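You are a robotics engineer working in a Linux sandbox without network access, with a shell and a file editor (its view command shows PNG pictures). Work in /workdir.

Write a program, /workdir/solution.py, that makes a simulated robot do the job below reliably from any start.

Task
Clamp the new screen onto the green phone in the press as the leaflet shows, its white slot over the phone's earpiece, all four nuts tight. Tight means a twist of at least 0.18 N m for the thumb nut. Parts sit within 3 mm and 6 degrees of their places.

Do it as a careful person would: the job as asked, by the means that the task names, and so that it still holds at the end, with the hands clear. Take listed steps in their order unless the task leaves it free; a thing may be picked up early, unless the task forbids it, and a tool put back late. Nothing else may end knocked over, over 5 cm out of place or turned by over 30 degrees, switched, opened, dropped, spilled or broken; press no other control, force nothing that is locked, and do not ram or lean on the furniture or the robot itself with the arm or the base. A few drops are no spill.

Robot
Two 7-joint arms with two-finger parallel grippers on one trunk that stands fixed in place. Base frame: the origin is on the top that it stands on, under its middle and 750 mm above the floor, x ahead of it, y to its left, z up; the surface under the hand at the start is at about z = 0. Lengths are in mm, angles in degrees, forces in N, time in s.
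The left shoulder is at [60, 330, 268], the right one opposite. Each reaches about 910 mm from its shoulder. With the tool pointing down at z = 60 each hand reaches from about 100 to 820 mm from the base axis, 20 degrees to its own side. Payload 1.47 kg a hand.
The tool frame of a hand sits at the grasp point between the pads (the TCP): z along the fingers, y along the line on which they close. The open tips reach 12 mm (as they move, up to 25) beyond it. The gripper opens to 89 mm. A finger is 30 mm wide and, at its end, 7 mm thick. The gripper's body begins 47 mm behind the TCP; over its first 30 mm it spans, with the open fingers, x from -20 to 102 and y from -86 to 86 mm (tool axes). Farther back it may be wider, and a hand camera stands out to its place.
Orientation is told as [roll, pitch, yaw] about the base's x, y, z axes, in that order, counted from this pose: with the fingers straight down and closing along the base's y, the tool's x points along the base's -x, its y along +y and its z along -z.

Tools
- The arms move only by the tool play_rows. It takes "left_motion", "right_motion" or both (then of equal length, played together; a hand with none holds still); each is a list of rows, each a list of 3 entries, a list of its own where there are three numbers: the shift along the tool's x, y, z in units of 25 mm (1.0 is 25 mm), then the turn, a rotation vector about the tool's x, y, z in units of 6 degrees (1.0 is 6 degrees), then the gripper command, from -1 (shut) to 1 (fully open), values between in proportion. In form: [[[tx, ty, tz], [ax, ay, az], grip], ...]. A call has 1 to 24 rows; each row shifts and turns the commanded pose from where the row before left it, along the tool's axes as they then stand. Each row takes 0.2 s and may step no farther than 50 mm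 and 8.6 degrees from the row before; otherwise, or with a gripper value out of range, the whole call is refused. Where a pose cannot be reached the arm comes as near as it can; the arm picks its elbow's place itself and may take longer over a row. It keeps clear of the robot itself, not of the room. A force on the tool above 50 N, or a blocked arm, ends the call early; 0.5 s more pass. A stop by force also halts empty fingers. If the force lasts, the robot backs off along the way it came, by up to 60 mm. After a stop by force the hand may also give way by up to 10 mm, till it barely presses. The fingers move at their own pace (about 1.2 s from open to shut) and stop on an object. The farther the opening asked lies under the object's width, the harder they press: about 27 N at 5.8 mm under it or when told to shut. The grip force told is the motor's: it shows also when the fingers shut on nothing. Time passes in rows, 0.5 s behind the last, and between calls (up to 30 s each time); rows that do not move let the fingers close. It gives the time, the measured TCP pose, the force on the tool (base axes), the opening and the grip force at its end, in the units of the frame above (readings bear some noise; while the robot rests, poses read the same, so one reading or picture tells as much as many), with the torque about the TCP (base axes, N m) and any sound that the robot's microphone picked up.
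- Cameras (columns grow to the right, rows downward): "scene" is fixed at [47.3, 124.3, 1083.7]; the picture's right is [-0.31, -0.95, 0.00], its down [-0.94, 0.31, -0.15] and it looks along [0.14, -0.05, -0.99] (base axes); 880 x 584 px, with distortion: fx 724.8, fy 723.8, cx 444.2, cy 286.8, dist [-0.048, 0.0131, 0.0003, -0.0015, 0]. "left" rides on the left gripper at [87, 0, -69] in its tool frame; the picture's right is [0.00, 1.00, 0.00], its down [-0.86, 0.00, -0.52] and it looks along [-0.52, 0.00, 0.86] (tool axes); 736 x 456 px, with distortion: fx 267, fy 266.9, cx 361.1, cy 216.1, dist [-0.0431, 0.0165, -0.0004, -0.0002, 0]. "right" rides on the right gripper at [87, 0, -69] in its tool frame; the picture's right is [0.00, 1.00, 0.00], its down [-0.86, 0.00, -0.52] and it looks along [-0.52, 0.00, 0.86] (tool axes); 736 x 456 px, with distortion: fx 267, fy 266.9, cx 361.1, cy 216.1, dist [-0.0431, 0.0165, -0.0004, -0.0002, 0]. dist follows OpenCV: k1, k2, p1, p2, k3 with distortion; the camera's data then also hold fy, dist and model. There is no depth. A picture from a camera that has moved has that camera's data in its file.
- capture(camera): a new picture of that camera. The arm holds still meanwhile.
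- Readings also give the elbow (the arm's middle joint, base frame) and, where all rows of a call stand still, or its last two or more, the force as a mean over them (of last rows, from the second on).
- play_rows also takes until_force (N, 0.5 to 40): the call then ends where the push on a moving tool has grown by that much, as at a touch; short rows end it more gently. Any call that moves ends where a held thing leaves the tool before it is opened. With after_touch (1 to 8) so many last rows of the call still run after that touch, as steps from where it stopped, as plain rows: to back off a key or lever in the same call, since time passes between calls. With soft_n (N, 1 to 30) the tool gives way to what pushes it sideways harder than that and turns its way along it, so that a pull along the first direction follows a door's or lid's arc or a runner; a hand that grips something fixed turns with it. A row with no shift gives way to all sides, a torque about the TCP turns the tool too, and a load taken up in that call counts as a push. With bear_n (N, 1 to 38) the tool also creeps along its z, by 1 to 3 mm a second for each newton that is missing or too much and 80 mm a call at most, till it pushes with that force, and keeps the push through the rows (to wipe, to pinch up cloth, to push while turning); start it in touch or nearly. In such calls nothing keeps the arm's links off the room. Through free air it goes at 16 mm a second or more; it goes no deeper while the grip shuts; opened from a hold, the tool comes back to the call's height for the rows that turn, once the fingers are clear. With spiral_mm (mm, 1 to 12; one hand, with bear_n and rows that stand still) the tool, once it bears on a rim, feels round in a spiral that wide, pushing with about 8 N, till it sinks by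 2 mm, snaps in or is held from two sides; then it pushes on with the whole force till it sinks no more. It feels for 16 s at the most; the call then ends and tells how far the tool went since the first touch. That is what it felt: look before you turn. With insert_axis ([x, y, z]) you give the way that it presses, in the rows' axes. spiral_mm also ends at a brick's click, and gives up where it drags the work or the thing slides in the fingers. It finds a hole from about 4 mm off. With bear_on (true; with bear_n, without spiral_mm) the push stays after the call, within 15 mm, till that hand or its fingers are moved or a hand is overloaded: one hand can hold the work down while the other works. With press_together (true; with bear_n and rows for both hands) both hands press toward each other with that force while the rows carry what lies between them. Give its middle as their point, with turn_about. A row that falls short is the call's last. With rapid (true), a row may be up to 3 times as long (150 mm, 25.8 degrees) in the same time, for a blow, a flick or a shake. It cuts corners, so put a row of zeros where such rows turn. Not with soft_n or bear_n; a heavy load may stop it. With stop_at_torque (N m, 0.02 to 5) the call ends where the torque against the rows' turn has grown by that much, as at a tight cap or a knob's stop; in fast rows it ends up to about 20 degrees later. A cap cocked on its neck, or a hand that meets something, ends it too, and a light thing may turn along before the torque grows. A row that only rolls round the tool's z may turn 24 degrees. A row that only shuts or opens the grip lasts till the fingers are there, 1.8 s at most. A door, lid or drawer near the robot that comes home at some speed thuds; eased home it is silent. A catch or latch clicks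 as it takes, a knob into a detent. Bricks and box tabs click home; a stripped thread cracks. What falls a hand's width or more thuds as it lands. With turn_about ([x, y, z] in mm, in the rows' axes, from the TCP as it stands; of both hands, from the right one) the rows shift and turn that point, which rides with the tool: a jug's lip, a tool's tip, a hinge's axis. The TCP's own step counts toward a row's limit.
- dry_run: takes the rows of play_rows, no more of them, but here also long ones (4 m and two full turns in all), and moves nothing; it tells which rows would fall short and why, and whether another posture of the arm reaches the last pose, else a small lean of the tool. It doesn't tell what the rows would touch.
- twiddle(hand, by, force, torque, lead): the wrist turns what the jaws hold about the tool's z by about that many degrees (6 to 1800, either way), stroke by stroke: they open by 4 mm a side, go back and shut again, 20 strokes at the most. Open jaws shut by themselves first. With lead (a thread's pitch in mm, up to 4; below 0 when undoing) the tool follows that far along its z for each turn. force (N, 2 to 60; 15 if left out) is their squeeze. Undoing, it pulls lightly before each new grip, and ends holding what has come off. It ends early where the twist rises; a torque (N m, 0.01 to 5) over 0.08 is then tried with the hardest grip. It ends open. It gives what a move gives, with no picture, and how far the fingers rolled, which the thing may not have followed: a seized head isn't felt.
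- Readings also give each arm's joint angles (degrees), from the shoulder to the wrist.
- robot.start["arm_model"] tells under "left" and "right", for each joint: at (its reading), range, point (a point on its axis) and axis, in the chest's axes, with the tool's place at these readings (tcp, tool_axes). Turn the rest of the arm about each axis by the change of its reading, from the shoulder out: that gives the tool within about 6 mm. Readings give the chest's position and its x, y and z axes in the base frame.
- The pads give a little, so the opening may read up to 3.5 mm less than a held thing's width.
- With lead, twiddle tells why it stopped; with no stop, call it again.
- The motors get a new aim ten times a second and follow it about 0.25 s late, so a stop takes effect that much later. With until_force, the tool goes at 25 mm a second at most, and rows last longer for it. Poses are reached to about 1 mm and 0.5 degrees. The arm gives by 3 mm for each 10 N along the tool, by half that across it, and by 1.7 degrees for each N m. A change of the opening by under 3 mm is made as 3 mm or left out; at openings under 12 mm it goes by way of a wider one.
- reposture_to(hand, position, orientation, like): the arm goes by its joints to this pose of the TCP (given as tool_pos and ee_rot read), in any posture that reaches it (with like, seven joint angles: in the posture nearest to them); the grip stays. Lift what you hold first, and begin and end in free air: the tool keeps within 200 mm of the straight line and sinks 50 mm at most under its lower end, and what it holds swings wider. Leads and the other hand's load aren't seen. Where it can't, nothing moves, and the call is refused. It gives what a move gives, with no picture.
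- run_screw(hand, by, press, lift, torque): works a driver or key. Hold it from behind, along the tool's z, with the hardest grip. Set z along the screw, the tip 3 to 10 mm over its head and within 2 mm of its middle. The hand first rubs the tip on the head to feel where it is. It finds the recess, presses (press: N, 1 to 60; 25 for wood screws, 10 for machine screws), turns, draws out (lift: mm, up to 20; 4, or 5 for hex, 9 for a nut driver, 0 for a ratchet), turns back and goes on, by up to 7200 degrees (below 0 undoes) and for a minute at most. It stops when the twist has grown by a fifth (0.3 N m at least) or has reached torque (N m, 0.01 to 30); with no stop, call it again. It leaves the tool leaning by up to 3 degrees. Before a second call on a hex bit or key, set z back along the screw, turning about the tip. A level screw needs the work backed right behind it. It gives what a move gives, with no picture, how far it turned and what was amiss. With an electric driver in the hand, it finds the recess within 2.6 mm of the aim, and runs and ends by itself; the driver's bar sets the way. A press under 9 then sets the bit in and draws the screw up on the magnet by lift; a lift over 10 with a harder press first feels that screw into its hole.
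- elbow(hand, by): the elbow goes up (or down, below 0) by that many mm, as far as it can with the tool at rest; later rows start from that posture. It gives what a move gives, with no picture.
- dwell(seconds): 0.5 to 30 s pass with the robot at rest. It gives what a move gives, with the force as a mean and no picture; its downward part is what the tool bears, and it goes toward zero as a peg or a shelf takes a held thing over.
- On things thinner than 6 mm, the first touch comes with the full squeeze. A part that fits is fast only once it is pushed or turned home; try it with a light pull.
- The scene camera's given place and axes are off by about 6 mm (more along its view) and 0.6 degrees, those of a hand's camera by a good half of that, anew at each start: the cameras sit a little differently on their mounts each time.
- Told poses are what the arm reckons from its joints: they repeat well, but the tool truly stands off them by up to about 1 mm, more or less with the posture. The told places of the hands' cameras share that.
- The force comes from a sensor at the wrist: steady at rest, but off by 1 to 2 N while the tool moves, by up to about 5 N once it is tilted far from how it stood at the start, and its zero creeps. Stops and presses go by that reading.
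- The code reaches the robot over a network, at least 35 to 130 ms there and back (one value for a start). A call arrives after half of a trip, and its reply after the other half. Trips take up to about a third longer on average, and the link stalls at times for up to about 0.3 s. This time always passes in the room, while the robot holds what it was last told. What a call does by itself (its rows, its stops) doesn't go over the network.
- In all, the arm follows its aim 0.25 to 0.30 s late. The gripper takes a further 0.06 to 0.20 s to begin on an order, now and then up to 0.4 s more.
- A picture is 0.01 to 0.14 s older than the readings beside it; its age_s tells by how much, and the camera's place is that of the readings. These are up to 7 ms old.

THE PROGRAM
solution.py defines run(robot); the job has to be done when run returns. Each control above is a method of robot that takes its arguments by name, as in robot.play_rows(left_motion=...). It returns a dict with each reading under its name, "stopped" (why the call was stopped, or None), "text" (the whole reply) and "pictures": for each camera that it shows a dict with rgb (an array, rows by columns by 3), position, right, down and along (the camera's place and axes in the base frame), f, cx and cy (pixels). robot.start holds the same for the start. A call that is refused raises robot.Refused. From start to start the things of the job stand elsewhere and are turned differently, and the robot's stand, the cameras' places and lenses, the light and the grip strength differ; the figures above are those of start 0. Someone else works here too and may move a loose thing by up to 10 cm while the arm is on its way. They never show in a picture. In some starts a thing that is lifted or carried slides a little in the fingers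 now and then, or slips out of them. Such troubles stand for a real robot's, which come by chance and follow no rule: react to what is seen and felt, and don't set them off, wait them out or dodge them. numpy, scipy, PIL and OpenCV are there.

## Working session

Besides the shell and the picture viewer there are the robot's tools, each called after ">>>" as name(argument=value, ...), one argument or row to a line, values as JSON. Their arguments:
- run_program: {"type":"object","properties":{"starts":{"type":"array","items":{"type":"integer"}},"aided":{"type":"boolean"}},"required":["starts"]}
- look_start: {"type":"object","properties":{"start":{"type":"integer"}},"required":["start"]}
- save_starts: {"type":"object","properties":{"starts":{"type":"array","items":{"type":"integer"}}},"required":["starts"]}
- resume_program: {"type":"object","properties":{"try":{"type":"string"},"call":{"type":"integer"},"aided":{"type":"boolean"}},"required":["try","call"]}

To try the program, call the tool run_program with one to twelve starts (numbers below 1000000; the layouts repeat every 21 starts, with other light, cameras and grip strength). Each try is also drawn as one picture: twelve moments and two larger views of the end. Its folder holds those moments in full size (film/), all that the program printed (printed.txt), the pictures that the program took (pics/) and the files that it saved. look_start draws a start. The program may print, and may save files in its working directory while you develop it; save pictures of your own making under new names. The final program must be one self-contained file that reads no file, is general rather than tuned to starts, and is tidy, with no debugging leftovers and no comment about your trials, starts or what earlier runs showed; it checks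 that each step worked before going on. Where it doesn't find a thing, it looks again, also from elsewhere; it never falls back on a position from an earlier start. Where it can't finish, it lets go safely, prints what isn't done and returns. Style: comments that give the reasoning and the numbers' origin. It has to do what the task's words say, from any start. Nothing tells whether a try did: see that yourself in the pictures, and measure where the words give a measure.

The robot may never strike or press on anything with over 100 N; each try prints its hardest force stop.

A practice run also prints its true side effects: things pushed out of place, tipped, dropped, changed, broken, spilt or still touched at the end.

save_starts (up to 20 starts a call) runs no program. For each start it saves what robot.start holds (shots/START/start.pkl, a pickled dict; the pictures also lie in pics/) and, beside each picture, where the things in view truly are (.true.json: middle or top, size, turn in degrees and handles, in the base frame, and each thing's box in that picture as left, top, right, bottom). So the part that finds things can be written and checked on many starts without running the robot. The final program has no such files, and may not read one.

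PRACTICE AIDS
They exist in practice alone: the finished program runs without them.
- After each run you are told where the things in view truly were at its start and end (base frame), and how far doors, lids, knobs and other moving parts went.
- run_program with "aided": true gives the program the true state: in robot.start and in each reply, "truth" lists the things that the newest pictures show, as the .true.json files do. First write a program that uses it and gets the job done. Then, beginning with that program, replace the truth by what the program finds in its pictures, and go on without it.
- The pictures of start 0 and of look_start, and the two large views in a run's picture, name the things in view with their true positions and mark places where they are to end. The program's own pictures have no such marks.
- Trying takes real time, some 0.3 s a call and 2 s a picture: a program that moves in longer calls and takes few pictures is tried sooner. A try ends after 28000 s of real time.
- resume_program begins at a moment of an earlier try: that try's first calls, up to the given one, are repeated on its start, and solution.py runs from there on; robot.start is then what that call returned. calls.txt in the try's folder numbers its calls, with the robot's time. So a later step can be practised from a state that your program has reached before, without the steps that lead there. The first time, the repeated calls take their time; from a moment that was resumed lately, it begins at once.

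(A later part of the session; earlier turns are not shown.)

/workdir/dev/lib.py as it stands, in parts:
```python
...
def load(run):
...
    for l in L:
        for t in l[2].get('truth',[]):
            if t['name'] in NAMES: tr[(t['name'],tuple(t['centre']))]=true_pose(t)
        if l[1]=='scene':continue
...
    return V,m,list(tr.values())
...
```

```bash
cd /workdir; cat src/f_arms.py
```

```text
# --------------------------------------------------------------------------------------
# The arms: their postures, and moving them.
# --------------------------------------------------------------------------------------

class Setback(Exception):
    """A step didn't work out; the job looks again and goes on from what it finds."""


class Links:
    """An arm's kinematics from the robot's own model, for many postures at once."""

    def __init__(self, model, chest):
        self.at, self.range = np.array(model['at']), np.array(model['range'])
        self.axes = unit(np.array(model['axis'])) @ chest[:3, :3].T
        self.points = apply(chest, model['point'])
        self.tool = chest @ frame(model['tcp'], np.array(model['tool_axes']).T)
        self.cross = np.cross(np.eye(3), self.axes[:, None])
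        self.shoulder = self.points[0]

    def forward(self, joints):
        """The tool's poses, and a point on each joint's axis with that axis."""
        angles = np.radians(joints - self.at)[..., None, None]
        turns = np.eye(3) + np.sin(angles) * self.cross + (1 - np.cos(angles)) * (self.cross @ self.cross)
        rotation, offset = np.tile(np.eye(3), (len(joints), 1, 1)), np.zeros((len(joints), 3))
        points, axes = [], []
        for k, point in enumerate(self.points):
            points.append(rotation @ point + offset)
            axes.append(rotation @ self.axes[k])
            rotation = rotation @ turns[:, k]
            offset = points[-1] - rotation @ point
        poses = np.tile(np.eye(4), (len(joints), 1, 1))
        poses[:, :3, :3], poses[:, :3, 3] = rotation, offset
        return poses @ self.tool, np.stack(points, 1), np.stack(axes, 1)

    def solve(self, goals, joints, rounds):
        """Moves each posture to its goal by the least joint motion; also tells which got there."""
        low, high = self.range[:, 0] + 3, self.range[:, 1] - 3
        for done in range(rounds + 1):
            poses, points, axes = self.forward(joints)
            # A radian of the tool's turn counts as 250 mm, the length of the hand from the wrist.
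            turning = Rotation.from_matrix(goals[:, :3, :3] @ np.swapaxes(poses[:, :3, :3], 1, 2)).as_rotvec()
            error = np.c_[goals[:, :3, 3] - poses[:, :3, 3], 250 * turning]
            if done == rounds or norm(error).max() < 1:
                return joints, norm(error) < 2
            effect = np.concatenate([np.cross(axes, poses[:, None, :3, 3] - points), 250 * axes], 2)
            for _ in range(2):
                square = np.swapaxes(effect, 1, 2) @ effect + 100 * np.eye(6)
                step = np.degrees(effect @ np.linalg.solve(square, error[..., None]))[..., 0]
                # A joint that is at its limit and would go on is left out, and the others try again.
                effect = effect * ~((joints <= low) & (step < 0) | (joints >= high) & (step > 0))[..., None]
            joints = np.clip(joints + step / np.maximum(abs(step).max(1, keepdims=True) / 30, 1), low, high)

    def balls(self, joints):
        """Centres of balls of 45 mm that stand for the arm: 7 to the elbow, 4 on to the wrist, 3 for the hand."""
        poses, points, _ = self.forward(joints)
        column = np.broadcast_to(self.shoulder - np.outer((140, 70), (0, 0, 1)), (len(joints), 2, 3))
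        upper = np.linspace(points[:, 1], points[:, 2], 5, axis=1)
        fore = np.linspace(points[:, 3], points[:, 4], 5, axis=1)[:, 1:]
        hand = poses[:, None, :3, 3] - poses[:, None, :3, 2] * np.array((240, 165, 90))[:, None]
        return np.concatenate([column, upper, fore, hand], 1)

    def strain(self, joints, strangers):
        """How awkward each posture is: 0 for a relaxed one, infinite where the arm meets itself or the strangers."""
        balls = self.balls(joints)
        gap = np.minimum(norm(balls[:, 10:, None] - balls[:, None, :6]).min((1, 2)),
                         norm(balls[:, 4:, None] - strangers).min((1, 2))) - 90
        margin = np.minimum(joints - self.range[:, 0], self.range[:, 1] - joints)
        strain = ((ramp(margin, 25, 0) ** 2).sum(1) * 2 + ramp(gap, 50, 0) ** 2 * 3
                  + (joints[:, 2] / 120) ** 2 + (joints[:, 4] / 120) ** 2 + 3 * ramp(abs(joints[:, 5]), 15, 0)
                  # Nearly stretched out, the arm can't lift straight up.
                  + 3 * ramp(joints[:, 3], 45, 20))
        return np.where(gap > 0, strain, np.inf)

    def postures(self, goals, strangers):
        """The easiest posture for each goal, and its strain."""
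        # Seeds: the plain posture; the elbow swung to either side, and the wrist flipped, for goals
        # near the arm's own foot. Each with the hand at three turns.
        kinds = np.array([(0, 0, 0, 120, 0, 60), (50, -30, -50, 150, -30, 50), (-50, -30, 50, 150, 30, 50),
                          (0, 10, 0, 165, 165, -40), (0, 10, 0, 165, -165, -40)], float)
        goals = np.array(goals)
        away = goals[:, :3, 3] - self.shoulder
        bearing = np.degrees(np.arctan2(away[:, 1], away[:, 0])) * self.axes[0, 2]
        near = norm(away[:, :2]) < 260
        tries = [(k, np.r_[seed[0] + bearing[k], seed[1:], roll]) for k in np.flatnonzero(norm(away[:, :2]) < 900)
                 for seed in (kinds if near[k] else kinds[:1]) for roll in (-120, 0, 120)]
        best, least = np.zeros((len(goals), 7)), np.full(len(goals), np.inf)
        if tries:
            owners, seeds = map(np.array, zip(*tries))
            joints, reached = self.solve(goals[owners], seeds, 25)
            for k, posture, strain in zip(owners, joints, np.where(reached, self.strain(joints, strangers), np.inf)):
                if strain < least[k]:
                    best[k], least[k] = posture, strain
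        return best, least


def raised(pose, by):
    return shift(z=by) @ pose


def at_least(pose, z):
    return raised(pose, max(z - pose[2, 3], 0))


# The pole that carries the scene camera leans back from the mast's plate.
POLE = np.linspace((-15, 0, 110), (-123, 0, 583), 8)


class Arm:
    """One arm and its camera. `aim` is the pose that the robot was last told, as well as it is known."""

    def __init__(self, robot, side, readings):
        self.robot, self.side, self.readings = robot, side, readings
        chest = frame(readings['chest position'], np.array(readings['chest axes']).T)
        self.links, self.mount = Links(readings['arm_model'][side], chest), Mount()
        self.skew, self.asked = np.eye(4), OPEN
        self.aim = self.pose
        # Parked, the hand is out to its own side, and the elbow is high and behind the work.
        out = 1 if side == 'left' else -1
        self.rest = upright(self.links.shoulder[0] + 140, self.links.shoulder[1] + 310 * out, 180 + 66 * out, 300) @ DOWN
        self.rest_posture = self.links.postures([self.rest], POLE)[0]
        self.strangers = POLE
        self.parked = False

    def reading(self, name):
        return self.readings[f'{self.side}_{name}']

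    @property
    def pose(self):
        return self.mount.arm @ tool_pose(self.reading('tool_pos'), self.reading('ee_rot')) @ self.skew

    @property
    def joints(self):
        return np.array(self.reading('joint angles'))

    @property
    def opening(self):
        return self.reading('gripper_width')

    def call(self, tool, **arguments):
        """Moves by one of the robot's tools; tells why it stopped early, if it did."""
        self.parked = False
        try:
            self.readings.update(getattr(self.robot, tool)(**arguments))
        except self.robot.Refused as refusal:
            raise Setback(f'the robot refused {tool}: {refusal}') from None
        return self.readings['stopped']

    def look(self):
        view = View(self.robot.capture(camera=self.side)['pictures'][self.side], self.mount, self.opening)
        # The camera's told pose and the tool's differ by some tenths of a mm. Parts are measured
        # from the camera, so the tool is reckoned from there too.
        change = inverse(self.pose) @ view.tool
        self.skew, self.aim = self.skew @ change, self.aim @ change
        return view

    def rows(self, poses, step, turn_step):
        rows, here = [], self.aim
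        for pose in poses:
            distance, angle = apart(here, pose)
            count = int(max(distance / step, angle / turn_step)) + 1
            for there in [blend(here, pose, k / count) for k in range(1, count + 1)]:
                motion, here = untwist(inverse(here) @ there), there
                rows.append([(motion[:3] / 25).tolist(), (motion[3:] / 6).tolist(), 2 * self.asked / OPEN - 1])
        return rows

    def play(self, rows, **options):
        for first in range(0, len(rows), 24):
            stopped = self.call('play_rows', **{f'{self.side}_motion': rows[first:first + 24]}, **options)
            if stopped:
                self.aim = self.pose
                return stopped
        return None

    def attempt(self, *poses, step=30.0, **options):
        """Goes through the poses in straight lines; tells whether it got to the last."""
        if self.play(self.rows(poses, step, 8.0), **options):
            return False
        distance, angle = apart(poses[-1], self.pose)
        reached = distance < 4 and angle < 2
        # Each move lands with a scatter of some 0.4 mm that doesn't last, so only half of a miss is believed.
        self.aim = blend(poses[-1], self.pose, 0.5) if reached else self.pose
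        return reached

    def move(self, *poses, **options):
        if not self.attempt(*poses, **options):
            raise Setback(f'the {self.side} hand did not get where it should ({self.readings["stopped"]})')

    def can_follow(self, poses):
        """The robot's own word on whether its rows get through these poses from here."""
        poses = [poses[k] for k in np.unique(np.linspace(0, len(poses) - 1, 24).round().astype(int))]
        try:
            return 'short' not in self.robot.dry_run(**{f'{self.side}_motion': self.rows(poses, 1e3, 1e3)})['text']
        except self.robot.Refused:
            return False

    def set_opening(self, opening):
        self.asked = float(np.clip(opening, 0, OPEN))
        self.play(self.rows([self.aim], 1, 1))

    def reposture(self, pose, posture):
        told = inverse(self.mount.arm) @ pose @ inverse(self.skew)
        stopped = self.call('reposture_to', hand=self.side, position=place_of(told).tolist(),
                            orientation=roll_pitch_yaw(told).tolist(), like=posture.tolist())
        self.aim = self.pose
        if stopped or apart(pose, self.pose)[0] > 10:
            raise Setback(f'the {self.side} arm did not get into its posture ({stopped})')

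    def travel(self, goal, posture, room):
        """Takes the empty hand to a pose by the joints, rising first as far as the room asks for."""
        for level in (110, 160, 220, 290, 350):
            ends = [at_least(self.aim, level), at_least(goal, level)]
            joints, reached = self.links.solve(np.array(ends), np.array([self.joints, posture]), 15)
            way = self.links.forward(np.linspace(*joints, 40))[0]
            # Between its ends the swing may differ from this guess, and is given more room.
            spare = 30 * np.minimum(np.sin(np.linspace(0, np.pi, 40)) * 3, 1)
            if reached.all() and (room.clearance(way, self.opening) >= spare).all():
                break
        else:
            raise Setback(f'there is no free way for the {self.side} hand')
        if apart(self.aim, ends[0])[0] > 2:
            self.move(ends[0], step=45)
        self.reposture(ends[1], joints[1])
        if apart(ends[1], goal)[0] > 2:
            self.move(goal, step=45)

    def park(self, room):
        if not self.parked:
            self.travel(self.rest, self.rest_posture[0], room)
            self.parked = True
```

```bash
cd /workdir; cat src/g_plans.py src/h_job.py
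```

```text
# --------------------------------------------------------------------------------------
# Plans: which hand takes a part, by which grasp, and along which way it is carried.
# --------------------------------------------------------------------------------------

WIDTH = {'stop': 32, 'pad': 62, 'phone': 64, 'screen': 61, 'plate': 62, 'bar': 24, 'washer': 20, 'nut': 28}
# How high the fingertips are over a part's underside. The screen and the washers are so thin that
# the tips reach past them, beside the stand and the rail.
TIPS = {'stop': 4.0, 'pad': 1.5, 'phone': 1.5, 'screen': -1.5, 'plate': 2.0, 'bar': 2.5, 'washer': -1.5, 'nut': 4.0}
# A carried part stays this high: over every loose thing (19 mm), and over the studs at the press.
CARRY, OVER_STUDS = 28.0, STUD_TOP + 9


class Part:
    def __init__(self, kind, pose):
        self.kind, self.pose = kind, pose
        self.seat = None
        self.lost = False

    @property
    def thing(self):
        return SHAPES[self.kind], self.pose


Grasp = collections.namedtuple('Grasp', 'tool cost plain')
Plan = collections.namedtuple('Plan', 'cost key arm part grasp opening posture goal seat')


def grasps(kind, pose, rail_yaw):
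    """The tool's poses in the part's frame. Only plain ones fit into the press; the others, which
    lean the hand or hold a part by its end, are for getting it out of a tight place."""
    if kind == 'stop':
        # Between the end of one arm and the socket's outer face, in line with that arm.
        holds = [(-3.5, -8, 0), (-3.5, -8, 180), (-8, -3.5, 90), (-8, -3.5, 270)]
    elif kind == 'washer' and pose[2, 3] > 5:
        holds = [(0, 0, rail_yaw - yaw_of(pose) + yaw) for yaw in (0, 180)]
    elif kind in ('washer', 'nut'):
        holds = [(0, 0, yaw) for yaw in range(0, 360, 30)]
    else:
        holds = [(x, 0, yaw) for x in (0, 10, -10, 25, -25, 42, -42) for yaw in (0, 180)]
    tips = max(TIPS[kind], 0.7 - pose[2, 3])
    found = []
    for (x, y, yaw), lean in itertools.product(holds, (0, 15, -15, 30, -30)):
        # Leaning about the closing axis keeps the pads flat on the part, but lowers one corner of the tips.
        tool = (upright(x, y, yaw, tips + 13 * np.sin(np.radians(abs(lean)))) @ DOWN @ turn(y=lean)
                @ shift(z=-tip_reach(WIDTH[kind])))
        if abs(lean) <= (30 if HEIGHT[kind] > 10 else 15 if HEIGHT[kind] > 5 else 0):
            found.append(Grasp(tool, abs(x) / 12 + abs(lean) / 10, lean == 0 and abs(x) <= 10))
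    return found


def pick_options(arm, part, room, rail_yaw, plain):
    """The grasps that the arm can make, as (cost, key, grasp, opening, posture)."""
    holds = [(k, grasp) for k, grasp in enumerate(grasps(part.kind, part.pose, rail_yaw)) if grasp.plain or not plain]
    tools = np.array([part.pose @ grasp.tool for _, grasp in holds])
    # The fingers come down with 6 mm of play on each side, or with 3 mm where neighbours are close.
    wide, narrow = (room.fits(tools, WIDTH[part.kind] + 2 * play) for play in (6, 3))
    fitting = np.flatnonzero(wide | narrow)
    if not len(fitting):
        return []
    postures, strains = arm.links.postures(tools[fitting], arm.strangers)
    return [(holds[k][1].cost + strain + 1.5 * (not wide[k]), (arm.side, id(part), holds[k][0]), holds[k][1],
             WIDTH[part.kind] + (12 if wide[k] else 6), posture)
            for k, posture, strain in zip(fitting, postures, strains) if strain < np.inf]


def pair_up(arm, part, picks, goals, room, allowed):
    """Plans that join the picks with goals, each a (seat, part's pose), that the same hand can reach."""
    pairs = [(pick, seat, goal) for pick in picks for seat, goal in goals if allowed(goal @ pick[2].tool)]
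    if not pairs:
        return []
    tools = np.array([goal @ pick[2].tool for pick, _, goal in pairs])
    # Many pairs end in the same pose of the tool.
    _, first, same = np.unique(tools.reshape(-1, 16).round(2), axis=0, return_index=True, return_inverse=True)
    postures, strains = arm.links.postures(tools[first], arm.strangers)
    strains[~room.fits(tools[first], WIDTH[part.kind] + 10)] = np.inf
    return [Plan(cost + strains[k] + norm(place_of(goal) - place_of(part.pose)) / 500
                 + abs(postures[k, 6] - posture[6]) / 300 + 0.5 * arm.parked,
                 key + (tuple(goal[:2, ::3].round(1).flat),), arm, part, grasp, opening, posture, goal, seat)
            for ((cost, key, grasp, opening, posture), seat, goal), k in zip(pairs, same.ravel()) if strains[k] < np.inf]


def find_way(arm, kind, held, start, end, posture, room, last_height):
    """The tool's poses from `start`, with the part at `held` in it, to straight over `end`; or None.

    The way is as low as the room allows, so that a part that slips doesn't fall far.
    """
    load, shares = apply(held, underside(kind)), np.linspace(0, 1, 49)
    yaw = yaw_of(end @ inverse(start))
    rest = untwist(inverse(turn(z=yaw) @ start) @ end) * (0, 0, 0, 1, 1, 1)
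    line = place_of(end) - place_of(start)
    aside = unit(np.cross((0, 0, 1), line))
    ways = []
    # The hand turns the short or the long way round, at any stage of a straight or a bowed way.
    for total, (early, late), bow in itertools.product((yaw, yaw - np.copysign(360, yaw)),
                                                       ((0, 1), (0.4, 1), (0, 0.6), (0.35, 0.65)),
                                                       (0, 70, -70, 150, -150, 260, -260)):
        turned = ramp(shares, early, late)
        poses = np.tile(np.eye(4), (len(shares), 1, 1))
        poses[:, :3, :3] = (Rotation.from_rotvec(np.outer(turned, (0, 0, total)), degrees=True).as_matrix() @ start[:3, :3]
                            @ Rotation.from_rotvec(np.outer(turned, rest[3:]), degrees=True).as_matrix())
        poses[:, :3, 3] = place_of(start) + np.outer(shares, line) + np.outer(4 * bow * shares * (1 - shares), aside)
        lowest = (poses[:, 2, :3] @ load.T).min(1) + poses[:, 2, 3]
        need = 8 - room.clearance(poses, WIDTH[kind], load)
        heights = poses[:, 2, 3] + np.maximum(need, CARRY - lowest)
        heights[-1] = max(heights[-1], poses[-1, 2, 3] + last_height - lowest[-1])
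        run = np.r_[0, norm(np.diff(poses[:, :2, 3], axis=0)).cumsum()]
        heights = (ndimage.maximum_filter1d(heights, 3) - abs(run[:, None] - run)).max(1)
        lowest, poses[:, 2, 3] = lowest + heights - poses[:, 2, 3], heights
        if lowest.max() < 190:
            ways.append((run[-1] / 300 + abs(total) / 180 + lowest.mean() / 15 + lowest.max() / 60 + (late - early < 1) / 10, poses))
    if not ways:
        return None
    costs, ways = map(np.array, zip(*sorted(ways, key=lambda way: way[0])))
    # Follow each way with the joints, from the grasp to the part's goal.
    joints, worst = np.tile(posture, (len(ways), 1)), np.zeros(len(ways))
    for poses in [*np.swapaxes(ways, 0, 1)[::2], np.tile(end, (len(ways), 1, 1))]:
        joints, reached = arm.links.solve(poses, joints, 4)
        worst = np.maximum(worst, np.where(reached, arm.links.strain(joints, arm.strangers), np.inf))
    best = (costs + worst).argmin()
    if worst[best] == np.inf:
        return None
    kept = [ways[best, 0]]
    for pose, following in zip(ways[best, 1:], ways[best, 2:]):
        distance, angle = apart(kept[-1], following)
        if distance > 28 or angle > 7.5:
            kept.append(pose)
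    return kept + [ways[best, -1]]


def free_spots(kind, heights, near):
    """Places on bare wood with room round them for a part and the fingers, the nearest first."""
    reach = norm(underside(kind)[:, :2]).max() + 18
    free = ((ndimage.distance_transform_edt(heights <= 0) * CELL > max(reach, 42))
            & (ndimage.distance_transform_edt(heights <= STUD_TOP) * CELL > 100))
    spots = CELLS[free][:, :2]
    spots = spots[np.argsort(norm(spots - near[:2]))]
    while len(spots):
        yield spots[0]
        spots = spots[norm(spots - spots[0]) > 70]


# --------------------------------------------------------------------------------------
# The job.
# --------------------------------------------------------------------------------------

KIT = {'press': 1, 'stop': 4, 'pad': 1, 'phone': 1, 'screen': 1, 'plate': 1, 'bar': 2, 'washer': 4, 'nut': 4}
ROUND = range(0, 360, 30)
# The leaflet's steps in their order. Each seat is (x, y, z, the yaws that are right) on the press;
# each z is the one before plus that part's height, the screen lying sunk in the phone's rim.
SEATS = {
    'stop': [(*peg, BASE_TOP, (90 * k,)) for k, peg in enumerate(PEGS)],
    'pad': [(0, 0, BASE_TOP, (0, 180))],
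    'phone': [(0, 0, 20.0, (0, 180))],
    'screen': [(0, 0, 26.0, (0, 180))],
    'plate': [(0, 0, 28.0, (0, 180))],
    'bar': [(x, 0, 38.0, (90, 270)) for x in (40, -40)],
    'washer': [(*stud, 50.0, ROUND) for stud in STUDS],
    'nut': [(*stud, 54.0, ROUND) for stud in STUDS],
}
# Where the cameras look straight down from for the first survey, as (x, y, the tool's yaw), 420 mm up.
# Together they show all that the arms reach, most of it from three sides or more.
SURVEY = {'right': ((330, -20, -90), (380, -330, -90), (300, -170, 180), (370, -170, 0)),
          'left': ((330, 20, 90), (380, 330, 90), (300, 560, 180), (330, 200, 180), (370, 500, 0))}


def overhead(x, y, yaw, z):
    """The tool's pose that has its camera look straight down from that place."""
    return upright(x, y, yaw, z) @ DOWN @ turn(y=31) @ shift(*-place_of(CAMERA))


class Job:
    def __init__(self, robot):
        self.robot, readings = robot, dict(robot.start)
        self.arms = [Arm(robot, side, readings) for side in ('right', 'left')]
        for arm, other in zip(self.arms, self.arms[::-1]):
            arm.strangers = np.r_[POLE, other.links.balls(other.rest_posture)[0]]
        self.own_body = [(MAST, np.eye(4))] + [(FOOT, shift(*arm.links.shoulder[:2])) for arm in self.arms]
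        self.fixed = stamp(np.zeros(CELLS.shape[:2], np.float32), self.own_body)
        self.parts, self.press, self.rail_yaw = [], None, 0.0
        self.spoilt = set()

    # ----- What is where -----

    def heights(self, without=()):
        return stamp(self.fixed, [part.thing for part in self.parts if part not in without and not part.lost])

    def others(self, *parts):
        return [part.thing for part in self.parts if part not in parts and not part.lost]

    def seated(self, kind):
        return [part for part in self.parts if part.kind == kind and part.seat is not None]

    def loose(self, kind):
        return [part for part in self.parts if part.kind == kind and part.seat is None]

    def seat_pose(self, kind, seat, yaw):
        x, y, z, _ = SEATS[kind][seat]
        return self.press.pose @ upright(x, y, yaw, z)

    def goals(self, kind):
        """The free seats of a kind, each with every pose in which a part is right there."""
        taken = [part.seat for part in self.seated(kind)]
        goals = [(seat, self.seat_pose(kind, seat, yaw)) for seat, (*_, yaws) in enumerate(SEATS[kind])
                 for yaw in yaws if seat not in taken]
        if kind == 'screen':
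            # The slot and the earpiece are both at their part's +x end.
            phone = self.seated('phone')[0].pose
            goals = [(seat, goal) for seat, goal in goals if abs(wrap(yaw_of(goal) - yaw_of(phone))) < 90]
        return goals

    def use(self, arm):
        """Gets the other arm out of this one's way."""
        for other in self.arms:
            if other is not arm:
                other.park(Room(self.heights()))

    def survey_views(self):
        room, views = Room(self.heights()), []
        for arm in self.arms:
            self.use(arm)
            goals = [overhead(*station, 420) for station in SURVEY[arm.side]]
            for goal, posture in zip(goals, arm.links.postures(goals, arm.strangers)[0]):
                arm.travel(goal, posture, room)
                views.append(arm.look())
        return views

    def survey(self):
        for arm in self.arms:
            if arm.aim[2, 3] < 300:
                arm.move(at_least(arm.aim, 300))
        views, mounts = self.survey_views(), [arm.mount for arm in self.arms]
        for mount in mounts:
            learn_wood(mount, [view for view in views if view.mount is mount])
        # The large parts show even through uncalibrated cameras, and calibrate them for the small ones.
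        large = choose(candidates(('press', 'pad', 'phone', 'screen', 'plate', 'bar'), views), KIT)
        calibrate(mounts, views, large, (8, 6, 4, 3, 2, 1.5))
        found = calibrate(mounts, views, choose(candidates(KIT, views), KIT), (3, 2, 1.5))
        self.map_table(views, found)

    def map_table(self, views, found):
        self.parts = [Part(kind, pose) for kind, pose in found]
        self.press = self.loose('press')[0]
        others = lean_leaflets(carve(views, self.others()))
        # The stand and the rail are wood themselves; they are known by what lies on them.
        supports = [(Shape().solid(prism(oblong(131, 61), 0, 0.5) - (0, 0, 0.5)), part.pose) for part in self.loose('screen')]
        washers = np.array([place_of(part.pose) for part in self.loose('washer')])
        if len(washers) > 1:
            along = np.linalg.svd(washers - washers.mean(0))[2][0]
            self.rail_yaw = np.degrees(np.arctan2(along[1], along[0]))
            rail = Shape().solid(prism(oblong(200, 30), 0, 4)).solid(prism(oblong(200, 12), 0, 7))
            supports.append((rail, upright(*washers.mean(0)[:2], self.rail_yaw)))
        self.fixed = stamp(np.where(self.fixed > 0, self.fixed, others), supports)

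    # ----- Choosing what to do -----

    def direct_plans(self, part, pose=None):
        """The plans that take a part, from where it is or from `pose`, right to a seat."""
        trial = part if pose is None else Part(part.kind, pose)
        around, plans = Room(self.heights([part])), []
        # Plain grasps fit between the press's own parts by design, so those aren't checked again.
        at_press = Room(self.heights([part, self.press] + [p for p in self.parts if p.seat is not None]))

        def allowed(tool):
            # Closing along the press's length, a finger on a corner stop would meet the stud beside it.
            return part.kind != 'stop' or abs(tool[:3, 1] @ self.press.pose[:3, 1]) > 0.9
        for arm in self.arms:
            picks = pick_options(arm, trial, around, self.rail_yaw, plain=True)
            plans += pair_up(arm, trial, picks, self.goals(part.kind), at_press, allowed)
        return plans

    def way_for(self, plan, held=None, start=None, posture=None):
        held = inverse(plan.grasp.tool) if held is None else held
        return find_way(plan.arm, plan.part.kind, held, plan.part.pose @ plan.grasp.tool if start is None else start,
                        plan.goal @ inverse(held), plan.posture if posture is None else posture,
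                        Room(self.heights([plan.part])), CARRY if plan.seat is None else OVER_STUDS)

    def first_workable(self, plans, limit=6.0, also=lambda plan: True):
        plans = sorted((plan for plan in plans if plan.key not in self.spoilt and plan.key[:3] not in self.spoilt),
                       key=lambda plan: plan.cost)
        return next((plan for plan in plans[:12] if plan.cost < limit and also(plan) and self.way_for(plan)), None)

    def relay_plan(self, part):
        """A plan that lays a part down where a hand can take it on to its seat."""
        room = Room(self.heights([part]))
        picks = {arm: sorted(pick_options(arm, part, room, self.rail_yaw, plain=False), key=lambda pick: pick[0])[:8]
                 for arm in self.arms}
        middle = (place_of(part.pose) + place_of(self.press.pose)) / 2
        for x, y in itertools.islice(free_spots(part.kind, self.heights([part]), middle), 12):
            goals = [(None, upright(x, y, yaw_of(part.pose) + yaw)) for yaw in range(0, 360, 45)]
            plans = [plan for arm in self.arms for plan in pair_up(arm, part, picks[arm], goals, room, lambda tool: True)]
            plan = self.first_workable(plans, np.inf, lambda plan: any(
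                onward.cost < 6 for onward in self.direct_plans(part, plan.goal)))
            if plan:
                return plan
        return None

    def choose_plan(self, kind):
        parts = [part for part in self.loose(kind) if not part.lost]
        direct = [plan for part in parts for plan in self.direct_plans(part)]
        return (self.first_workable(direct) or next(filter(None, map(self.relay_plan, parts)), None)
                or self.first_workable(direct, np.inf))
```

```bash
cd /workdir; cat dev/lib.py dev/t11.py dev/t6.py dev/mlib.py dev/e6.py dev/mk.sh dev/t10.py; ls runs | head -60; ls runs/012*; cat runs/012*/printed.txt | cut -c1-260 | head -60
```

```text
import glob,pickle,sys,os
sys.path.insert(0,'/workdir/dev')
from sheet import sheet
def source(): return ''.join(open(f).read() for f in sorted(glob.glob('/workdir/src/*.py')))
import numpy as np
np.set_printoptions(suppress=True,linewidth=200,precision=2)
exec(source(),globals())
NAMES={'press base':'press','corner stop':'stop','silicone pad':'pad','screenless phone':'phone','new screen':'screen','press plate':'plate','clamp bar':'bar','thick washer':'washer','thumb nut':'nut'}
def true_pose(t):
    k=NAMES[t['name']];c=t['centre'];T=upright(c[0],c[1],t['yaw'],t['foot_top_z'][0])
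    if k=='stop':T=T@shift(8,8)
    if k=='bar':T=T@turn(z=90)
    return k,T
def load(run):
    L=pickle.load(open(f'/workdir/runs/{run}/log.pkl','rb'));m={'left':Mount(),'right':Mount()};V=[];tr={}
    for l in L:
        for t in l[2].get('truth',[]):
            if t['name'] in NAMES: tr[(t['name'],tuple(t['centre']))]=true_pose(t)
        if l[1]=='scene':continue
        v=View(l[2]['pictures'][l[1]],m[l[1]],l[3][l[1]+'_gripper_width']);v.side=l[1];v.tag=l[0];V.append(v)
    return V,m,list(tr.values())
SURVEYS=sorted([os.path.basename(d) for d in glob.glob('/workdir/runs/01[01]_start*')],key=lambda s:int(s.split('start')[1])%21)
def draw(v,items,scale=2,crop=True,pad=10,size=None):
    """items: list of base-frame point arrays"""
    im=cv2.resize(v.rgb,None,fx=scale,fy=scale,interpolation=cv2.INTER_CUBIC);al=[]
    for P in items:
        uv=(v.pixels(P)+.5)*scale-.5;al.append(uv)
        for u in uv: cv2.circle(im,(int(u[0]*16),int(u[1]*16)),14,(255,0,255),-1,cv2.LINE_AA,4)
    if crop:
        uv=np.concatenate(al);lo=np.maximum(uv.min(0)-pad*scale,0).astype(int);hi=(uv.max(0)+pad*scale).astype(int);im=im[lo[1]:hi[1],lo[0]:hi[0]]
    if size: f=size/max(im.shape[:2]);im=cv2.resize(im,None,fx=f,fy=f,interpolation=cv2.INTER_AREA)
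    return np.ascontiguousarray(im)
def start_truth(s):
    import json;tr={}
    for f in glob.glob(f'/workdir/shots/{s}/**/*.true.json',recursive=True):
        d=json.load(open(f));d=d if isinstance(d,list) else d.get('things',d)
        for t in d:
            if t['name'] in NAMES: tr[(t['name'],tuple(t['centre']))]=true_pose(t)
    return list(tr.values())
def loadcal(run):
    V,m,tr=load(run);c,p=pickle.load(open('/workdir/dev/cal.pkl','rb'))[run]
    for h in m: m[h].camera,m[h].arm=c[h];m[h].known=True
    return V,m,p
def loadfound(run):
    V,m,tr=load(run);c,p=pickle.load(open('/workdir/dev/found.pkl','rb'))[run]
    for h in m: m[h].camera,m[h].arm,m[h].wood=c[h];m[h].known=True
    return V,m,p
def u8(a): return (np.clip(a,0,1)*255).astype(np.uint8)
from lib import *
import time
from multiprocessing import Pool
class R:
    def __init__(s,n): s.start=pickle.load(open(f'/workdir/shots/{n}/start.pkl','rb'))
def go(run):
    cv2.setNumThreads(1)
    V,m,p=loadfound(run);j=Job(R(int(run.split('start')[1])));j.map_table(V,p);t=time.time();o=run[9:]+':'
    for kind in SEATS:
        n=0
        while j.loose(kind):
            pl=j.choose_plan(kind);n+=1
            if pl is None or n>10: o+=f' FAIL {kind}{[q.pose[:2,3].round() for q in j.loose(kind)]}';[setattr(q,'seat',0) for q in j.loose(kind)];break
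            for a in j.arms:a.parked=a is not pl.arm
            if pl.seat is None or pl.cost>3.5: o+=f' {"RELAY" if pl.seat is None else ""} {kind}{pl.part.pose[:2,3].round()}{pl.arm.side[0]} c{pl.cost:.1f} lean{lean_of(pl.grasp.tool):.0f}'+(f' q{pl.posture.round()}' if pl.cost>3.5 else '')
            else: o+=pl.arm.side[0]
            pl.part.pose=pl.goal;pl.part.seat=pl.seat
    return o+f' t{time.time()-t:.0f}'
if __name__=='__main__':
    np.set_printoptions(precision=0,formatter={'float':lambda v:'%d'%v})
    runs=[SURVEYS[int(a)] for a in sys.argv[1:]] or SURVEYS
    for r in Pool(2).imap(go,runs):print(r)
from lib import *
import time
from multiprocessing import Pool
COUNT={'press':1,'stop':4,'pad':1,'phone':1,'screen':1,'plate':1,'bar':2,'washer':4,'nut':4}
def pick(c):
    out=[]
    for k,n in COUNT.items(): out+=[e for e in c if e[1]==k][:n]
    return out
def go(run):
    cv2.setNumThreads(1)
    V,m,tr=load(run);t=time.time()
    for h in m: learn_wood(m[h],[v for v in V if v.side==h])
    big=('press','pad','phone','screen','plate','bar')
    c=choose(candidates(big,V),COUNT,.3);t1=time.time()
    g0=len(c)
    calibrate(list(m.values()),V,c,(8,6,4,3,2,1.5))
    c=candidates(list(COUNT),V);s=choose(c,COUNT)
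    th=calibrate(list(m.values()),V,s,(3,2,1.5))
    o=f'{run[9:]} t{t1-t:.0f},{time.time()-t1:.0f} g0 {g0:.2f}'
    PP=[T for k,T in s if k=='press'][0]
    for k,n in COUNT.items():
        g=[e[0] for e in c if e[1]==k and (k=='press' or norm(e[2][:2,3]-PP[:2,3])>75)];o+=f' {k} '+(f'{g[n-1]:.2f}' if len(g)>=n else 'MISSING')+(f'/{g[n]:.2f}' if len(g)>n else '')
    if 0:o+=' hd'+''.join(f' {heading(k,P,best_views(V,P)):.2f}' for k,P in th if k in('phone','screen'))
    for k,T in tr:
        cand=[P for kk,P in th if kk==k]
        if not cand: continue
        P=min(cand,key=lambda P:norm(P[:3,3]-T[:3,3]));d=norm(P[:3,3]-T[:3,3]);a=wrap(yaw_of(P)-yaw_of(T),{'stop':360,'phone':360,'screen':360,'nut':1e-3,'washer':1e-3}.get(k,180))
        if d>3 or abs(a)>4:o+=f'\n     {k} {T[:2,3]} d{d:.1f} a{a:.0f}'
    return o,{h:(mm.camera,mm.arm,mm.wood) for h,mm in m.items()},th
if __name__=='__main__':
    runs=[SURVEYS[int(a)] for a in sys.argv[1:]] or SURVEYS
    R=Pool(2).map(go,runs,1)
    for r in R:print(r[0])
    if len(runs)==21: pickle.dump({run:r[1:] for run,r in zip(runs,R)},open('found.pkl','wb'))
import numpy as np, cv2, pickle, time
from scipy.spatial.transform import Rotation as Rot
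R0=np.diag([-1.,1.,-1.])
def rpy(r,p,y): return Rot.from_euler('xyz',[r,p,y],degrees=True).as_matrix()@R0
def down(yaw,pitch=0.,roll=0.): return rpy(roll,pitch,yaw)
class B:
    def __init__(s,robot):
        s.r=robot; s.last=robot.start; s.grip={'left':1.,'right':1.}; s.log=[]
    def pose(s,h):
        return np.array(s.last[h+'_tool_pos'],float), rpy(*s.last[h+'_ee_rot'])
    def rows(s,h,p,R,grip=None,step=45.,turn=8.,frm=None):
        p0,Ra=frm or s.pose(h)
        g=s.grip[h] if grip is None else grip
        rv=Rot.from_matrix(Ra.T@R).as_rotvec()
        n=max(1,int(np.ceil(max(np.linalg.norm(p-p0)/step,np.degrees(np.linalg.norm(rv))/turn))))
        out=[];Rc=Ra
        for i in range(n):
            out.append([list(map(float,Rc.T@(p-p0)/n/25)),list(map(float,np.degrees(rv)/n/6)),float(g)])
            Rc=Rc@Rot.from_rotvec(rv/n).as_matrix()
        return out
    def play(s,h,rows,**k):
        for i in range(0,len(rows),24):
            s.last=s.r.play_rows(**{h+'_motion':rows[i:i+24]},**k)
            if s.last['stopped']: print('stopped',s.last['stopped']);break
        s.grip[h]=rows[-1][2]
        return s.last
    def go(s,h,p,R,grip=None,step=45.,turn=8.,**k):
        p=np.array(p,float)
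        s.play(h,s.rows(h,p,R,grip,step,turn),**k)
        q,Rq=s.pose(h)
        if 0: print(h,'t',s.last['time_s'],'at',q,'err',np.round(q-p,1),round(np.degrees(Rot.from_matrix(Rq.T@R).magnitude()),2),'j',s.last[h+'_joint angles'],'F',s.last[h+'_wrist_force'],'w',s.last[h+'_gripper_width'])
        return s.last
    def cap(s,c,tag=''):
        r=s.r.capture(camera=c)
        s.log.append((tag,c,r,{k:v for k,v in s.last.items() if k!='pictures'}))
        return r['pictures'][c]
    def save(s): pickle.dump(s.log,open('log.pkl','wb'))
from scipy.optimize import least_squares
class Kin:
    def __init__(s,m,chest):
        s.at=np.array(m['at']);s.pt=np.array(m['point'])+chest;s.ax=np.array(m['axis']);s.tcp=np.array(m['tcp'])+chest;s.R=np.array(m['tool_axes']).T;s.rng=np.array(m['range'])
        s.ax/=np.linalg.norm(s.ax,axis=1)[:,None]
    def fk(s,q):
        Rs=Rot.from_rotvec(s.ax*np.radians(np.array(q)-s.at)[:,None]).as_matrix()
        R=np.eye(3);t=np.zeros(3);pts=[]
        for i in range(7):
            pts.append(R@s.pt[i]+t)
            t=t+R@(s.pt[i]-Rs[i]@s.pt[i]);R=R@Rs[i]
        return R@s.tcp+t,R@s.R,np.array(pts)
    def ik(s,p,R):
        az=np.degrees(np.arctan2(p[1]-s.pt[0][1],p[0]-s.pt[0][0]))*s.ax[0][2]
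        best=None
        for j7 in (-120,0,120):
            def f(q):
                a,b,_=s.fk(q)
                return np.r_[a-p,200*Rot.from_matrix(b.T@R).as_rotvec(),0.01*q[2]]
            r=least_squares(f,[np.clip(az,-170,170),0,0,120,0,60,j7],bounds=s.rng.T)
            if best is None or r.cost<best.cost: best=r
        return best.x,best.cost
def repost(b,h,p,yaw,pitch=0.):
    k=Kin(b.r.start['arm_model'][h],np.array(b.r.start['chest position']))
    q,c=k.ik(np.array(p,float),down(yaw,pitch))
    try:
        b.last=b.r.reposture_to(hand=h,position=list(map(float,p)),orientation=[0.,float(pitch),float(yaw)],like=q.tolist())
        if 0: print('repost',h,p,yaw,'want',q.round(),round(c,1),'got',b.last[h+'_joint angles'],b.last[h+'_tool_pos'],b.last[h+'_ee_rot'],'t',b.last['time_s'],b.last['stopped'])
    except b.r.Refused as e: print('refused',h,p,yaw,q.round(),round(c,1),e)
def Rz(a): return Rot.from_euler('z',a,degrees=True).as_matrix()
def ext(w): return np.sqrt(55**2-((w-17.9)/2)**2)-29.6
def G(w): return w/44.5-1
def run(robot):
    b=B(robot);h='left'
    def say(t): 
        l=b.last;print(t,'t',l['time_s'],l[h+'_tool_pos'],l[h+'_ee_rot'],'F',l[h+'_wrist_force'],'T',l[h+'_torque'],'w',l[h+'_gripper_width'],l[h+'_finger_force'],l['stopped'])
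    repost(b,'right',[200,-640,300],114)
    base=np.array([397,226,0.]);ba=-5
    def grip(w): b.play(h,[[[0,0,0],[0,0,0],G(w)]])
    def pick(p,yaw,w,z):
        repost(b,h,[p[0],p[1],130],yaw);grip(w+14)
        b.go(h,[p[0],p[1],z+25],down(yaw));b.go(h,[p[0],p[1],z],down(yaw));b.cap(h,'pre')
        grip(0);say('gripped');b.cap(h,'grip')
        b.go(h,[p[0],p[1],130],down(yaw));say('lifted');b.cap(h,'lift')
    # stop
    sy=-166
    s=np.array([317,479,0.])+Rz(sy)@[8-3.5,0,0]
    pick(s,sy,32,ext(32)+4)
    for off in ((0,0),(2.5,0),(0,2.5)):
        t=base+Rz(ba+180)@[75.5-3.5+off[0],40.5-8+off[1],0]
        yaw=ba+180
        b.go(h,[t[0],t[1],130],down(yaw));b.go(h,[t[0],t[1],ext(32)+4+27+6],down(yaw));say('above');b.cap(h,'above')
        b.play(h,[[[0,0,2/25],[0,0,0],-1]]*12,until_force=4);say('touch')
        if b.last[h+'_tool_pos'][2]>ext(32)+4+17:
            b.play(h,[[[0,0,0],[0,0,0],-1]]*2,bear_n=8,spiral_mm=4);say('spiral');print(b.last['text'][:400])
        b.cap(h,'in')
        if off!=(0,2.5):
            p,R=b.pose(h);b.go(h,p+[0,0,30],R);say('out')
    grip(44);p,R=b.pose(h);b.go(h,[p[0],p[1],130],R);b.cap(h,'after')
    # nut
    pick([451,-81],180,28,ext(28)+6)
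    t=base+Rz(ba)@[-40,48,0];yaw=180
    b.go(h,[t[0],t[1],130],down(yaw));b.go(h,[t[0],t[1],ext(28)+6+64+6],down(yaw));say('above');b.cap(h,'above')
    b.play(h,[[[0,0,2/25],[0,0,0],-1]]*12,until_force=4);say('touch');b.cap(h,'touch')
    for k in range(3):
        b.last=robot.twiddle(hand=h,by=720,lead=1.25,torque=0.25);say('twiddle');print(b.last['text'][:300]);b.cap(h,'tw')
        print([t for t in b.log[-1][2]['truth'] if 'nut' in t['name']])
    b.save()
#!/bin/bash
cat /workdir/dev/mlib.py "$1" > /workdir/solution.py
from lib import *
import time
ims=[]
for i in (0,12,17,3,9,15):
    V,m,p=loadfound(SURVEYS[i]);t=time.time()
    fixed=[(MAST,np.eye(4)),(FOOT,shift(60,330)),(FOOT,shift(60,-330))]
    H=lean_leaflets(carve(V,[(SHAPES[k],T) for k,T in p]));H[stamp(0*H,fixed)>0]=0;H=stamp(H,fixed+[(SHAPES[k],T) for k,T in p]);print(time.time()-t)
    im=cv2.applyColorMap(u8(np.sqrt(H/265)),cv2.COLORMAP_TURBO)[...,::-1];ims.append(np.ascontiguousarray(im[::-1,::-1]))
sheet(ims,2,'/workdir/pics/s.png',1.15)
003_start17
004_start0
005_start0
006_start0
007_start0
008_start0
009_start1
009_start12
010_start10
010_start2
010_start21
010_start22
010_start3
010_start4
010_start5
010_start6
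010_start7
010_start8
010_start9
011_start11
011_start13
011_start14
011_start15
011_start16
011_start17
011_start18
011_start19
011_start20
011_start33
012_start0
calls.txt
film
film.png
log.pkl
pics
printed.txt
solution.py
gripped t 12.0 [312.1, 477.7, 29.5] [-0.1, 0.2, -165.8] F [0.0, -0.3, 0.6] T [0.0, -0.03, 0.01] w 32.0 26.7 None
lifted t 13.3 [312.2, 477.5, 129.0] [-0.2, -0.1, -166.3] F [0.0, -0.3, -0.3] T [0.04, 0.0, 0.0] w 32.0 26.4 None
above t 17.3 [322.2, 200.9, 62.4] [-0.2, 0.3, 174.8] F [-0.2, 0.0, -0.2] T [0.01, -0.03, 0.0] w 32.0 26.6 None
stopped stopped in row 6 (left hand): the force on the tool changed by as much as was asked; the commanded pose now lies on the row's line, as far along as the tool got
touch t 19.1 [322.9, 199.8, 55.0] [-0.1, 0.3, 174.8] F [-0.4, -0.6, 0.6] T [-0.01, 0.02, 0.0] w 32.0 27.6 stopped in row 6 (left hand): the force on the tool changed by as much as was asked; the commanded pose now lies on the row's line, as far along as the to
stopped stopped in row 2 (left hand): it sank and bears again, or is held from two sides; the commanded pose is now the measured one
spiral t 24.4 [322.0, 199.0, 43.5] [0.1, 0.1, 175.2] F [0.3, -0.4, 0.3] T [0.04, -0.04, 0.0] w 32.0 27.0 stopped in row 2 (left hand): it sank and bears again, or is held from two sides; the commanded pose is now the measured one
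time_s: 24.4
left_tool_pos: [322.0, 199.0, 43.5]
left_ee_rot: [0.1, 0.1, 175.2]
left_wrist_force: [0.3, -0.4, 0.3]
left_mean force: [-2.23, -0.44, 6.48]
left_torque: [0.04, -0.04, 0.0]
left_gripper_width: 32.0
left_finger_force: 27.0
left_joint angles: [-2.7, -12.0, 32.8, 164.6, 14.8, 26.2, 11.4]
left_elbow: [44.0, 301.0, 564.0]
right_tool_pos: [200.0, -640.2, 299.9]
right_ee_rot: [-0.1, 0.0, 114.
out t 25.3 [321.2, 199.2, 73.3] [0.1, 0.1, 175.2] F [-0.1, -0.2, -0.2] T [0.04, -0.02, 0.0] w 32.0 27.0 None
above t 28.1 [320.5, 199.9, 61.5] [0.0, 0.0, 174.6] F [-0.1, 0.1, -0.2] T [-0.01, 0.0, 0.0] w 32.0 26.5 None
stopped stopped in row 6 (left hand): the force on the tool changed by as much as was asked; the commanded pose now lies on the row's line, as far along as the tool got
touch t 29.9 [321.4, 199.4, 54.7] [0.1, 0.2, 174.7] F [2.1, -0.1, 0.8] T [-0.06, -0.04, 0.02] w 32.0 27.3 stopped in row 6 (left hand): the force on the tool changed by as much as was asked; the commanded pose now lies on the row's line, as far along as the to
stopped stopped in row 2 (left hand): it sank and bears again, or is held from two sides; the commanded pose is now the measured one
spiral t 36.8 [321.8, 198.9, 43.4] [-0.1, 0.1, 175.0] F [1.1, 0.2, 0.5] T [-0.02, -0.04, 0.02] w 32.0 27.0 stopped in row 2 (left hand): it sank and bears again, or is held from two sides; the commanded pose is now the measured one
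time_s: 36.8
left_tool_pos: [321.8, 198.9, 43.4]
left_ee_rot: [-0.1, 0.1, 175.0]
left_wrist_force: [1.1, 0.2, 0.5]
left_mean force: [2.01, -0.39, 6.34]
left_torque: [-0.02, -0.04, 0.02]
left_gripper_width: 32.0
left_finger_force: 27.0
left_joint angles: [-2.1, -11.9, 32.1, 164.5, 14.0, 26.3, 11.9]
left_elbow: [44.0, 301.0, 564.0]
right_tool_pos: [200.0, -640.3, 299.9]
right_ee_rot: [-0.1, 0.0, 114
out t 37.7 [321.2, 199.2, 73.2] [-0.1, 0.0, 175.0] F [0.3, -0.2, 0.3] T [0.03, 0.04, 0.0] w 32.0 27.2 None
above t 39.7 [322.4, 197.0, 60.9] [0.4, -0.1, 174.9] F [0.0, 0.0, 0.2] T [0.0, 0.0, 0.0] w 32.0 0.5 None
stopped stopped in row 5 (left hand): the force on the tool changed by as much as was asked; the commanded pose now lies on the row's line, as far along as the tool got
touch t 41.4 [322.7, 196.9, 56.4] [0.4, -0.1, 175.0] F [-0.4, 0.0, 0.6] T [0.03, -0.04, 0.01] w 32.0 27.1 stopped in row 5 (left hand): the force on the tool changed by as much as was asked; the commanded pose now lies on the row's line, as far along as the to
spiral t 58.4 [328.3, 193.6, 55.6] [-0.2, 1.1, 179.7] F [6.1, 10.2, 7.3] T [0.3, -0.36, 0.28] w 32.0 27.1 None
time_s: 58.4
left_tool_pos: [328.3, 193.6, 55.6]
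left_ee_rot: [-0.2, 1.1, 179.7]
left_wrist_force: [6.1, 10.2, 7.3]
left_mean force: [0.98, 0.98, 7.71]
left_torque: [0.3, -0.36, 0.28]
left_gripper_width: 32.0
left_finger_force: 27.1
left_joint angles: [-1.2, -13.8, 31.7, 163.4, 13.9, 28.3, 17.3]
left_elbow: [34.1, 302.1, 562.9]
right_tool_pos: [200.0, -640.3, 299.9]
right_ee_rot: [-0.1, 0.0, 114.1
gripped t 68.5 [451.0, -81.0, 31.7] [0.0, -0.1, -179.9] F [-0.3, 0.0, -0.2] T [0.0, -0.04, 0.0] w 28.0 26.8 None
lifted t 69.7 [449.7, -80.9, 130.6] [-0.1, 0.2, -179.9] F [0.2, -0.1, -0.6] T [0.0, 0.03, -0.01] w 28.0 26.6 None
above t 73.0 [361.6, 277.2, 101.0] [0.0, 0.0, -179.7] F [0.0, -0.1, -0.7] T [0.01, 0.0, 0.0] w 27.6 27.1 None
stopped stopped in row 5 (left hand): the force on the tool changed by as much as was asked; the commanded pose now lies on the row's line, as far along as the tool got
touch t 74.6 [361.8, 277.0, 94.2] [0.1, 0.0, -179.7] F [2.5, -0.8, -4.4] T [-0.04, -0.04, -0.01] w 26.8 27.0 stopped in row 5 (left hand): the force on the tool changed by as much as was asked; the commanded pose now lies on the row's line, as far along as the
twiddle t 116.1 [359.7, 277.1, 91.5] [-0.5, 0.3, -0.1] F [-0.2, 0.0, -0.2] T [0.0, -0.03, 0.01] w 40.8 0.1 None
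```

View /workdir/start0/pics/000_scene.png

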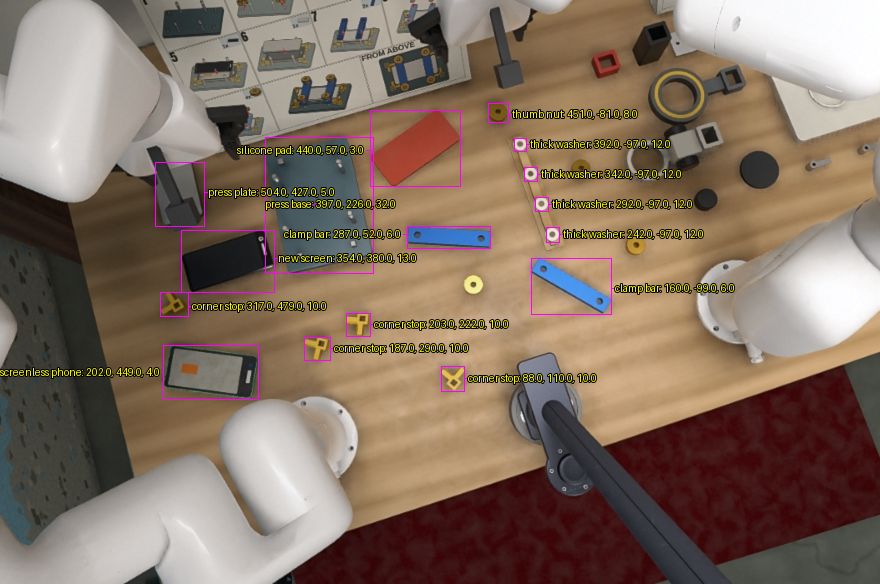

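```bash
cd /workdir; df -h . | tail -1; du -sh runs; ls runs/012_start0/pics | head -12; cat runs/012_start0/calls.txt | cut -c1-200 | head -20; python3 - <<'E'
import pickle,cv2,numpy as np,glob
L=pickle.load(open('runs/012_start0/log.pkl','rb'))
fs=sorted(glob.glob('runs/012_start0/pics/*left.png'));print(len(fs),len(L))
a=L[0][2]['pictures']['left']['rgb']
for f in fs[:3]:
    b=cv2.imread(f)[...,::-1];print(f,abs(a.astype(int)-b).max())
print({k:(v if k!='rgb' else 0) for k,v in L[0][2]['pictures']['left'].items()})
print(L[0][2].keys());print(L[1][2]['truth'][:3]);print(L[1][3].keys())
E
tail -12 runs/012_start0/printed.txt | cut -c1-420
```

```text
/dev/vda        252G  2.2G   79G   3% /
646M	runs
000_left.json
000_left.png
000_right.json
000_right.png
000_scene.json
000_scene.png
007_left.json
007_left.png
009_left.json
009_left.png
012_left.json
012_left.png
1 3.8 s reposture_to
2 7.1 s reposture_to
3 8.9 s play_rows
4 9.9 s play_rows
5 10.7 s play_rows
6 10.8 s capture
7 12.0 s play_rows
8 12.1 s capture
9 13.3 s play_rows
10 13.4 s capture
11 16.1 s play_rows
12 17.3 s play_rows
13 17.4 s capture
14 19.1 s play_rows
15 24.4 s play_rows
16 24.5 s capture
17 25.3 s play_rows
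18 27.1 s play_rows
19 28.1 s play_rows
20 28.1 s capture
19 18
runs/012_start0/pics/000_left.png 245
runs/012_start0/pics/007_left.png 0
runs/012_start0/pics/009_left.png 253
{'position': array([396.1, 498.8,  99.7]), 'right': array([ 0.2454, -0.9695, -0.004 ]), 'down': array([-0.8302, -0.2122,  0.5155]), 'along': array([-0.5007, -0.1231, -0.8568]), 'f': 267.0, 'cx': 361.1, 'cy': 216.1, 'fy': 266.9, 'dist': array([-0.0431,  0.0165, -0.0004, -0.0002,  0.    ]), 'model': 'radial', 'age_s': 0.039, 'rgb': 0}
dict_keys(['stopped', 'text', 'taken', 'truth', 'pictures'])
[{'name': 'press base', 'centre': [397.0, 226.0, 32.0], 'size': [190.0, 130.0, 64.0], 'yaw': -5.0, 'tilt': 0, 'foot_top_z': [0.0, 64.0]}, {'name': 'corner stop', 'centre': [88.0, 110.0, 10.0], 'size': [32.0, 32.0, 19.0], 'yaw': 123.0, 'tilt': 0, 'foot_top_z': [0.0, 19.0]}, {'name': 'corner stop', 'centre': [187.0, 290.0, 10.0], 'size': [32.0, 32.0, 19.0], 'yaw': -121.0, 'tilt': 0, 'foot_top_z': [0.0, 19.0]}]
dict_keys(['stopped', 'text', 'time_s', 'left_tool_pos', 'left_ee_rot', 'left_wrist_force', 'left_mean force', 'left_torque', 'left_gripper_width', 'left_finger_force', 'left_joint angles', 'left_elbow', 'right_tool_pos', 'right_ee_rot', 'right_wrist_force', 'right_mean force', 'right_torque', 'right_gripper_width', 'right_finger_force', 'right_joint angles', 'right_elbow', "left joints allow a turn about the tool's z of", 'chest position', 'chest axes', 'truth'])
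[{'name': 'thumb nut', 'centre': [361.0, 277.0, 64.0], 'size': [28.0, 27.0, 16.0], 'yaw': 0.0, 'tilt': 0, 'foot_top_z': [56.0, 72.0]}]
twiddle t 225.0 [360.5, 276.6, 87.2] [1.0, 0.4, 60.6] F [-0.1, 0.1, -0.3] T [-0.02, -0.01, 0.0] w 41.2 0.0 the twist at the wrist rose to the torque asked for
time_s: 225.0
left_tool_pos: [360.5, 276.6, 87.2]
left_ee_rot: [1.0, 0.4, 60.6]
left_wrist_force: [-0.1, 0.1, -0.3]
left_mean force: [-0.13, 0.13, -0.2]
left_torque: [-0.02, -0.01, 0.0]
left_gripper_width: 41.2
left_finger_force: 0.0
left_joint angles: [38.3, -18.7, -30.4, 159.4, -14.9, 38.9, -98.3]
[{'name': 'thumb nut', 'centre': [361.0, 277.0, 62.0], 'size': [28.0, 27.0, 16.0], 'yaw': 3.0, 'tilt': 0, 'foot_top_z': [54.0, 70.0]}]
```

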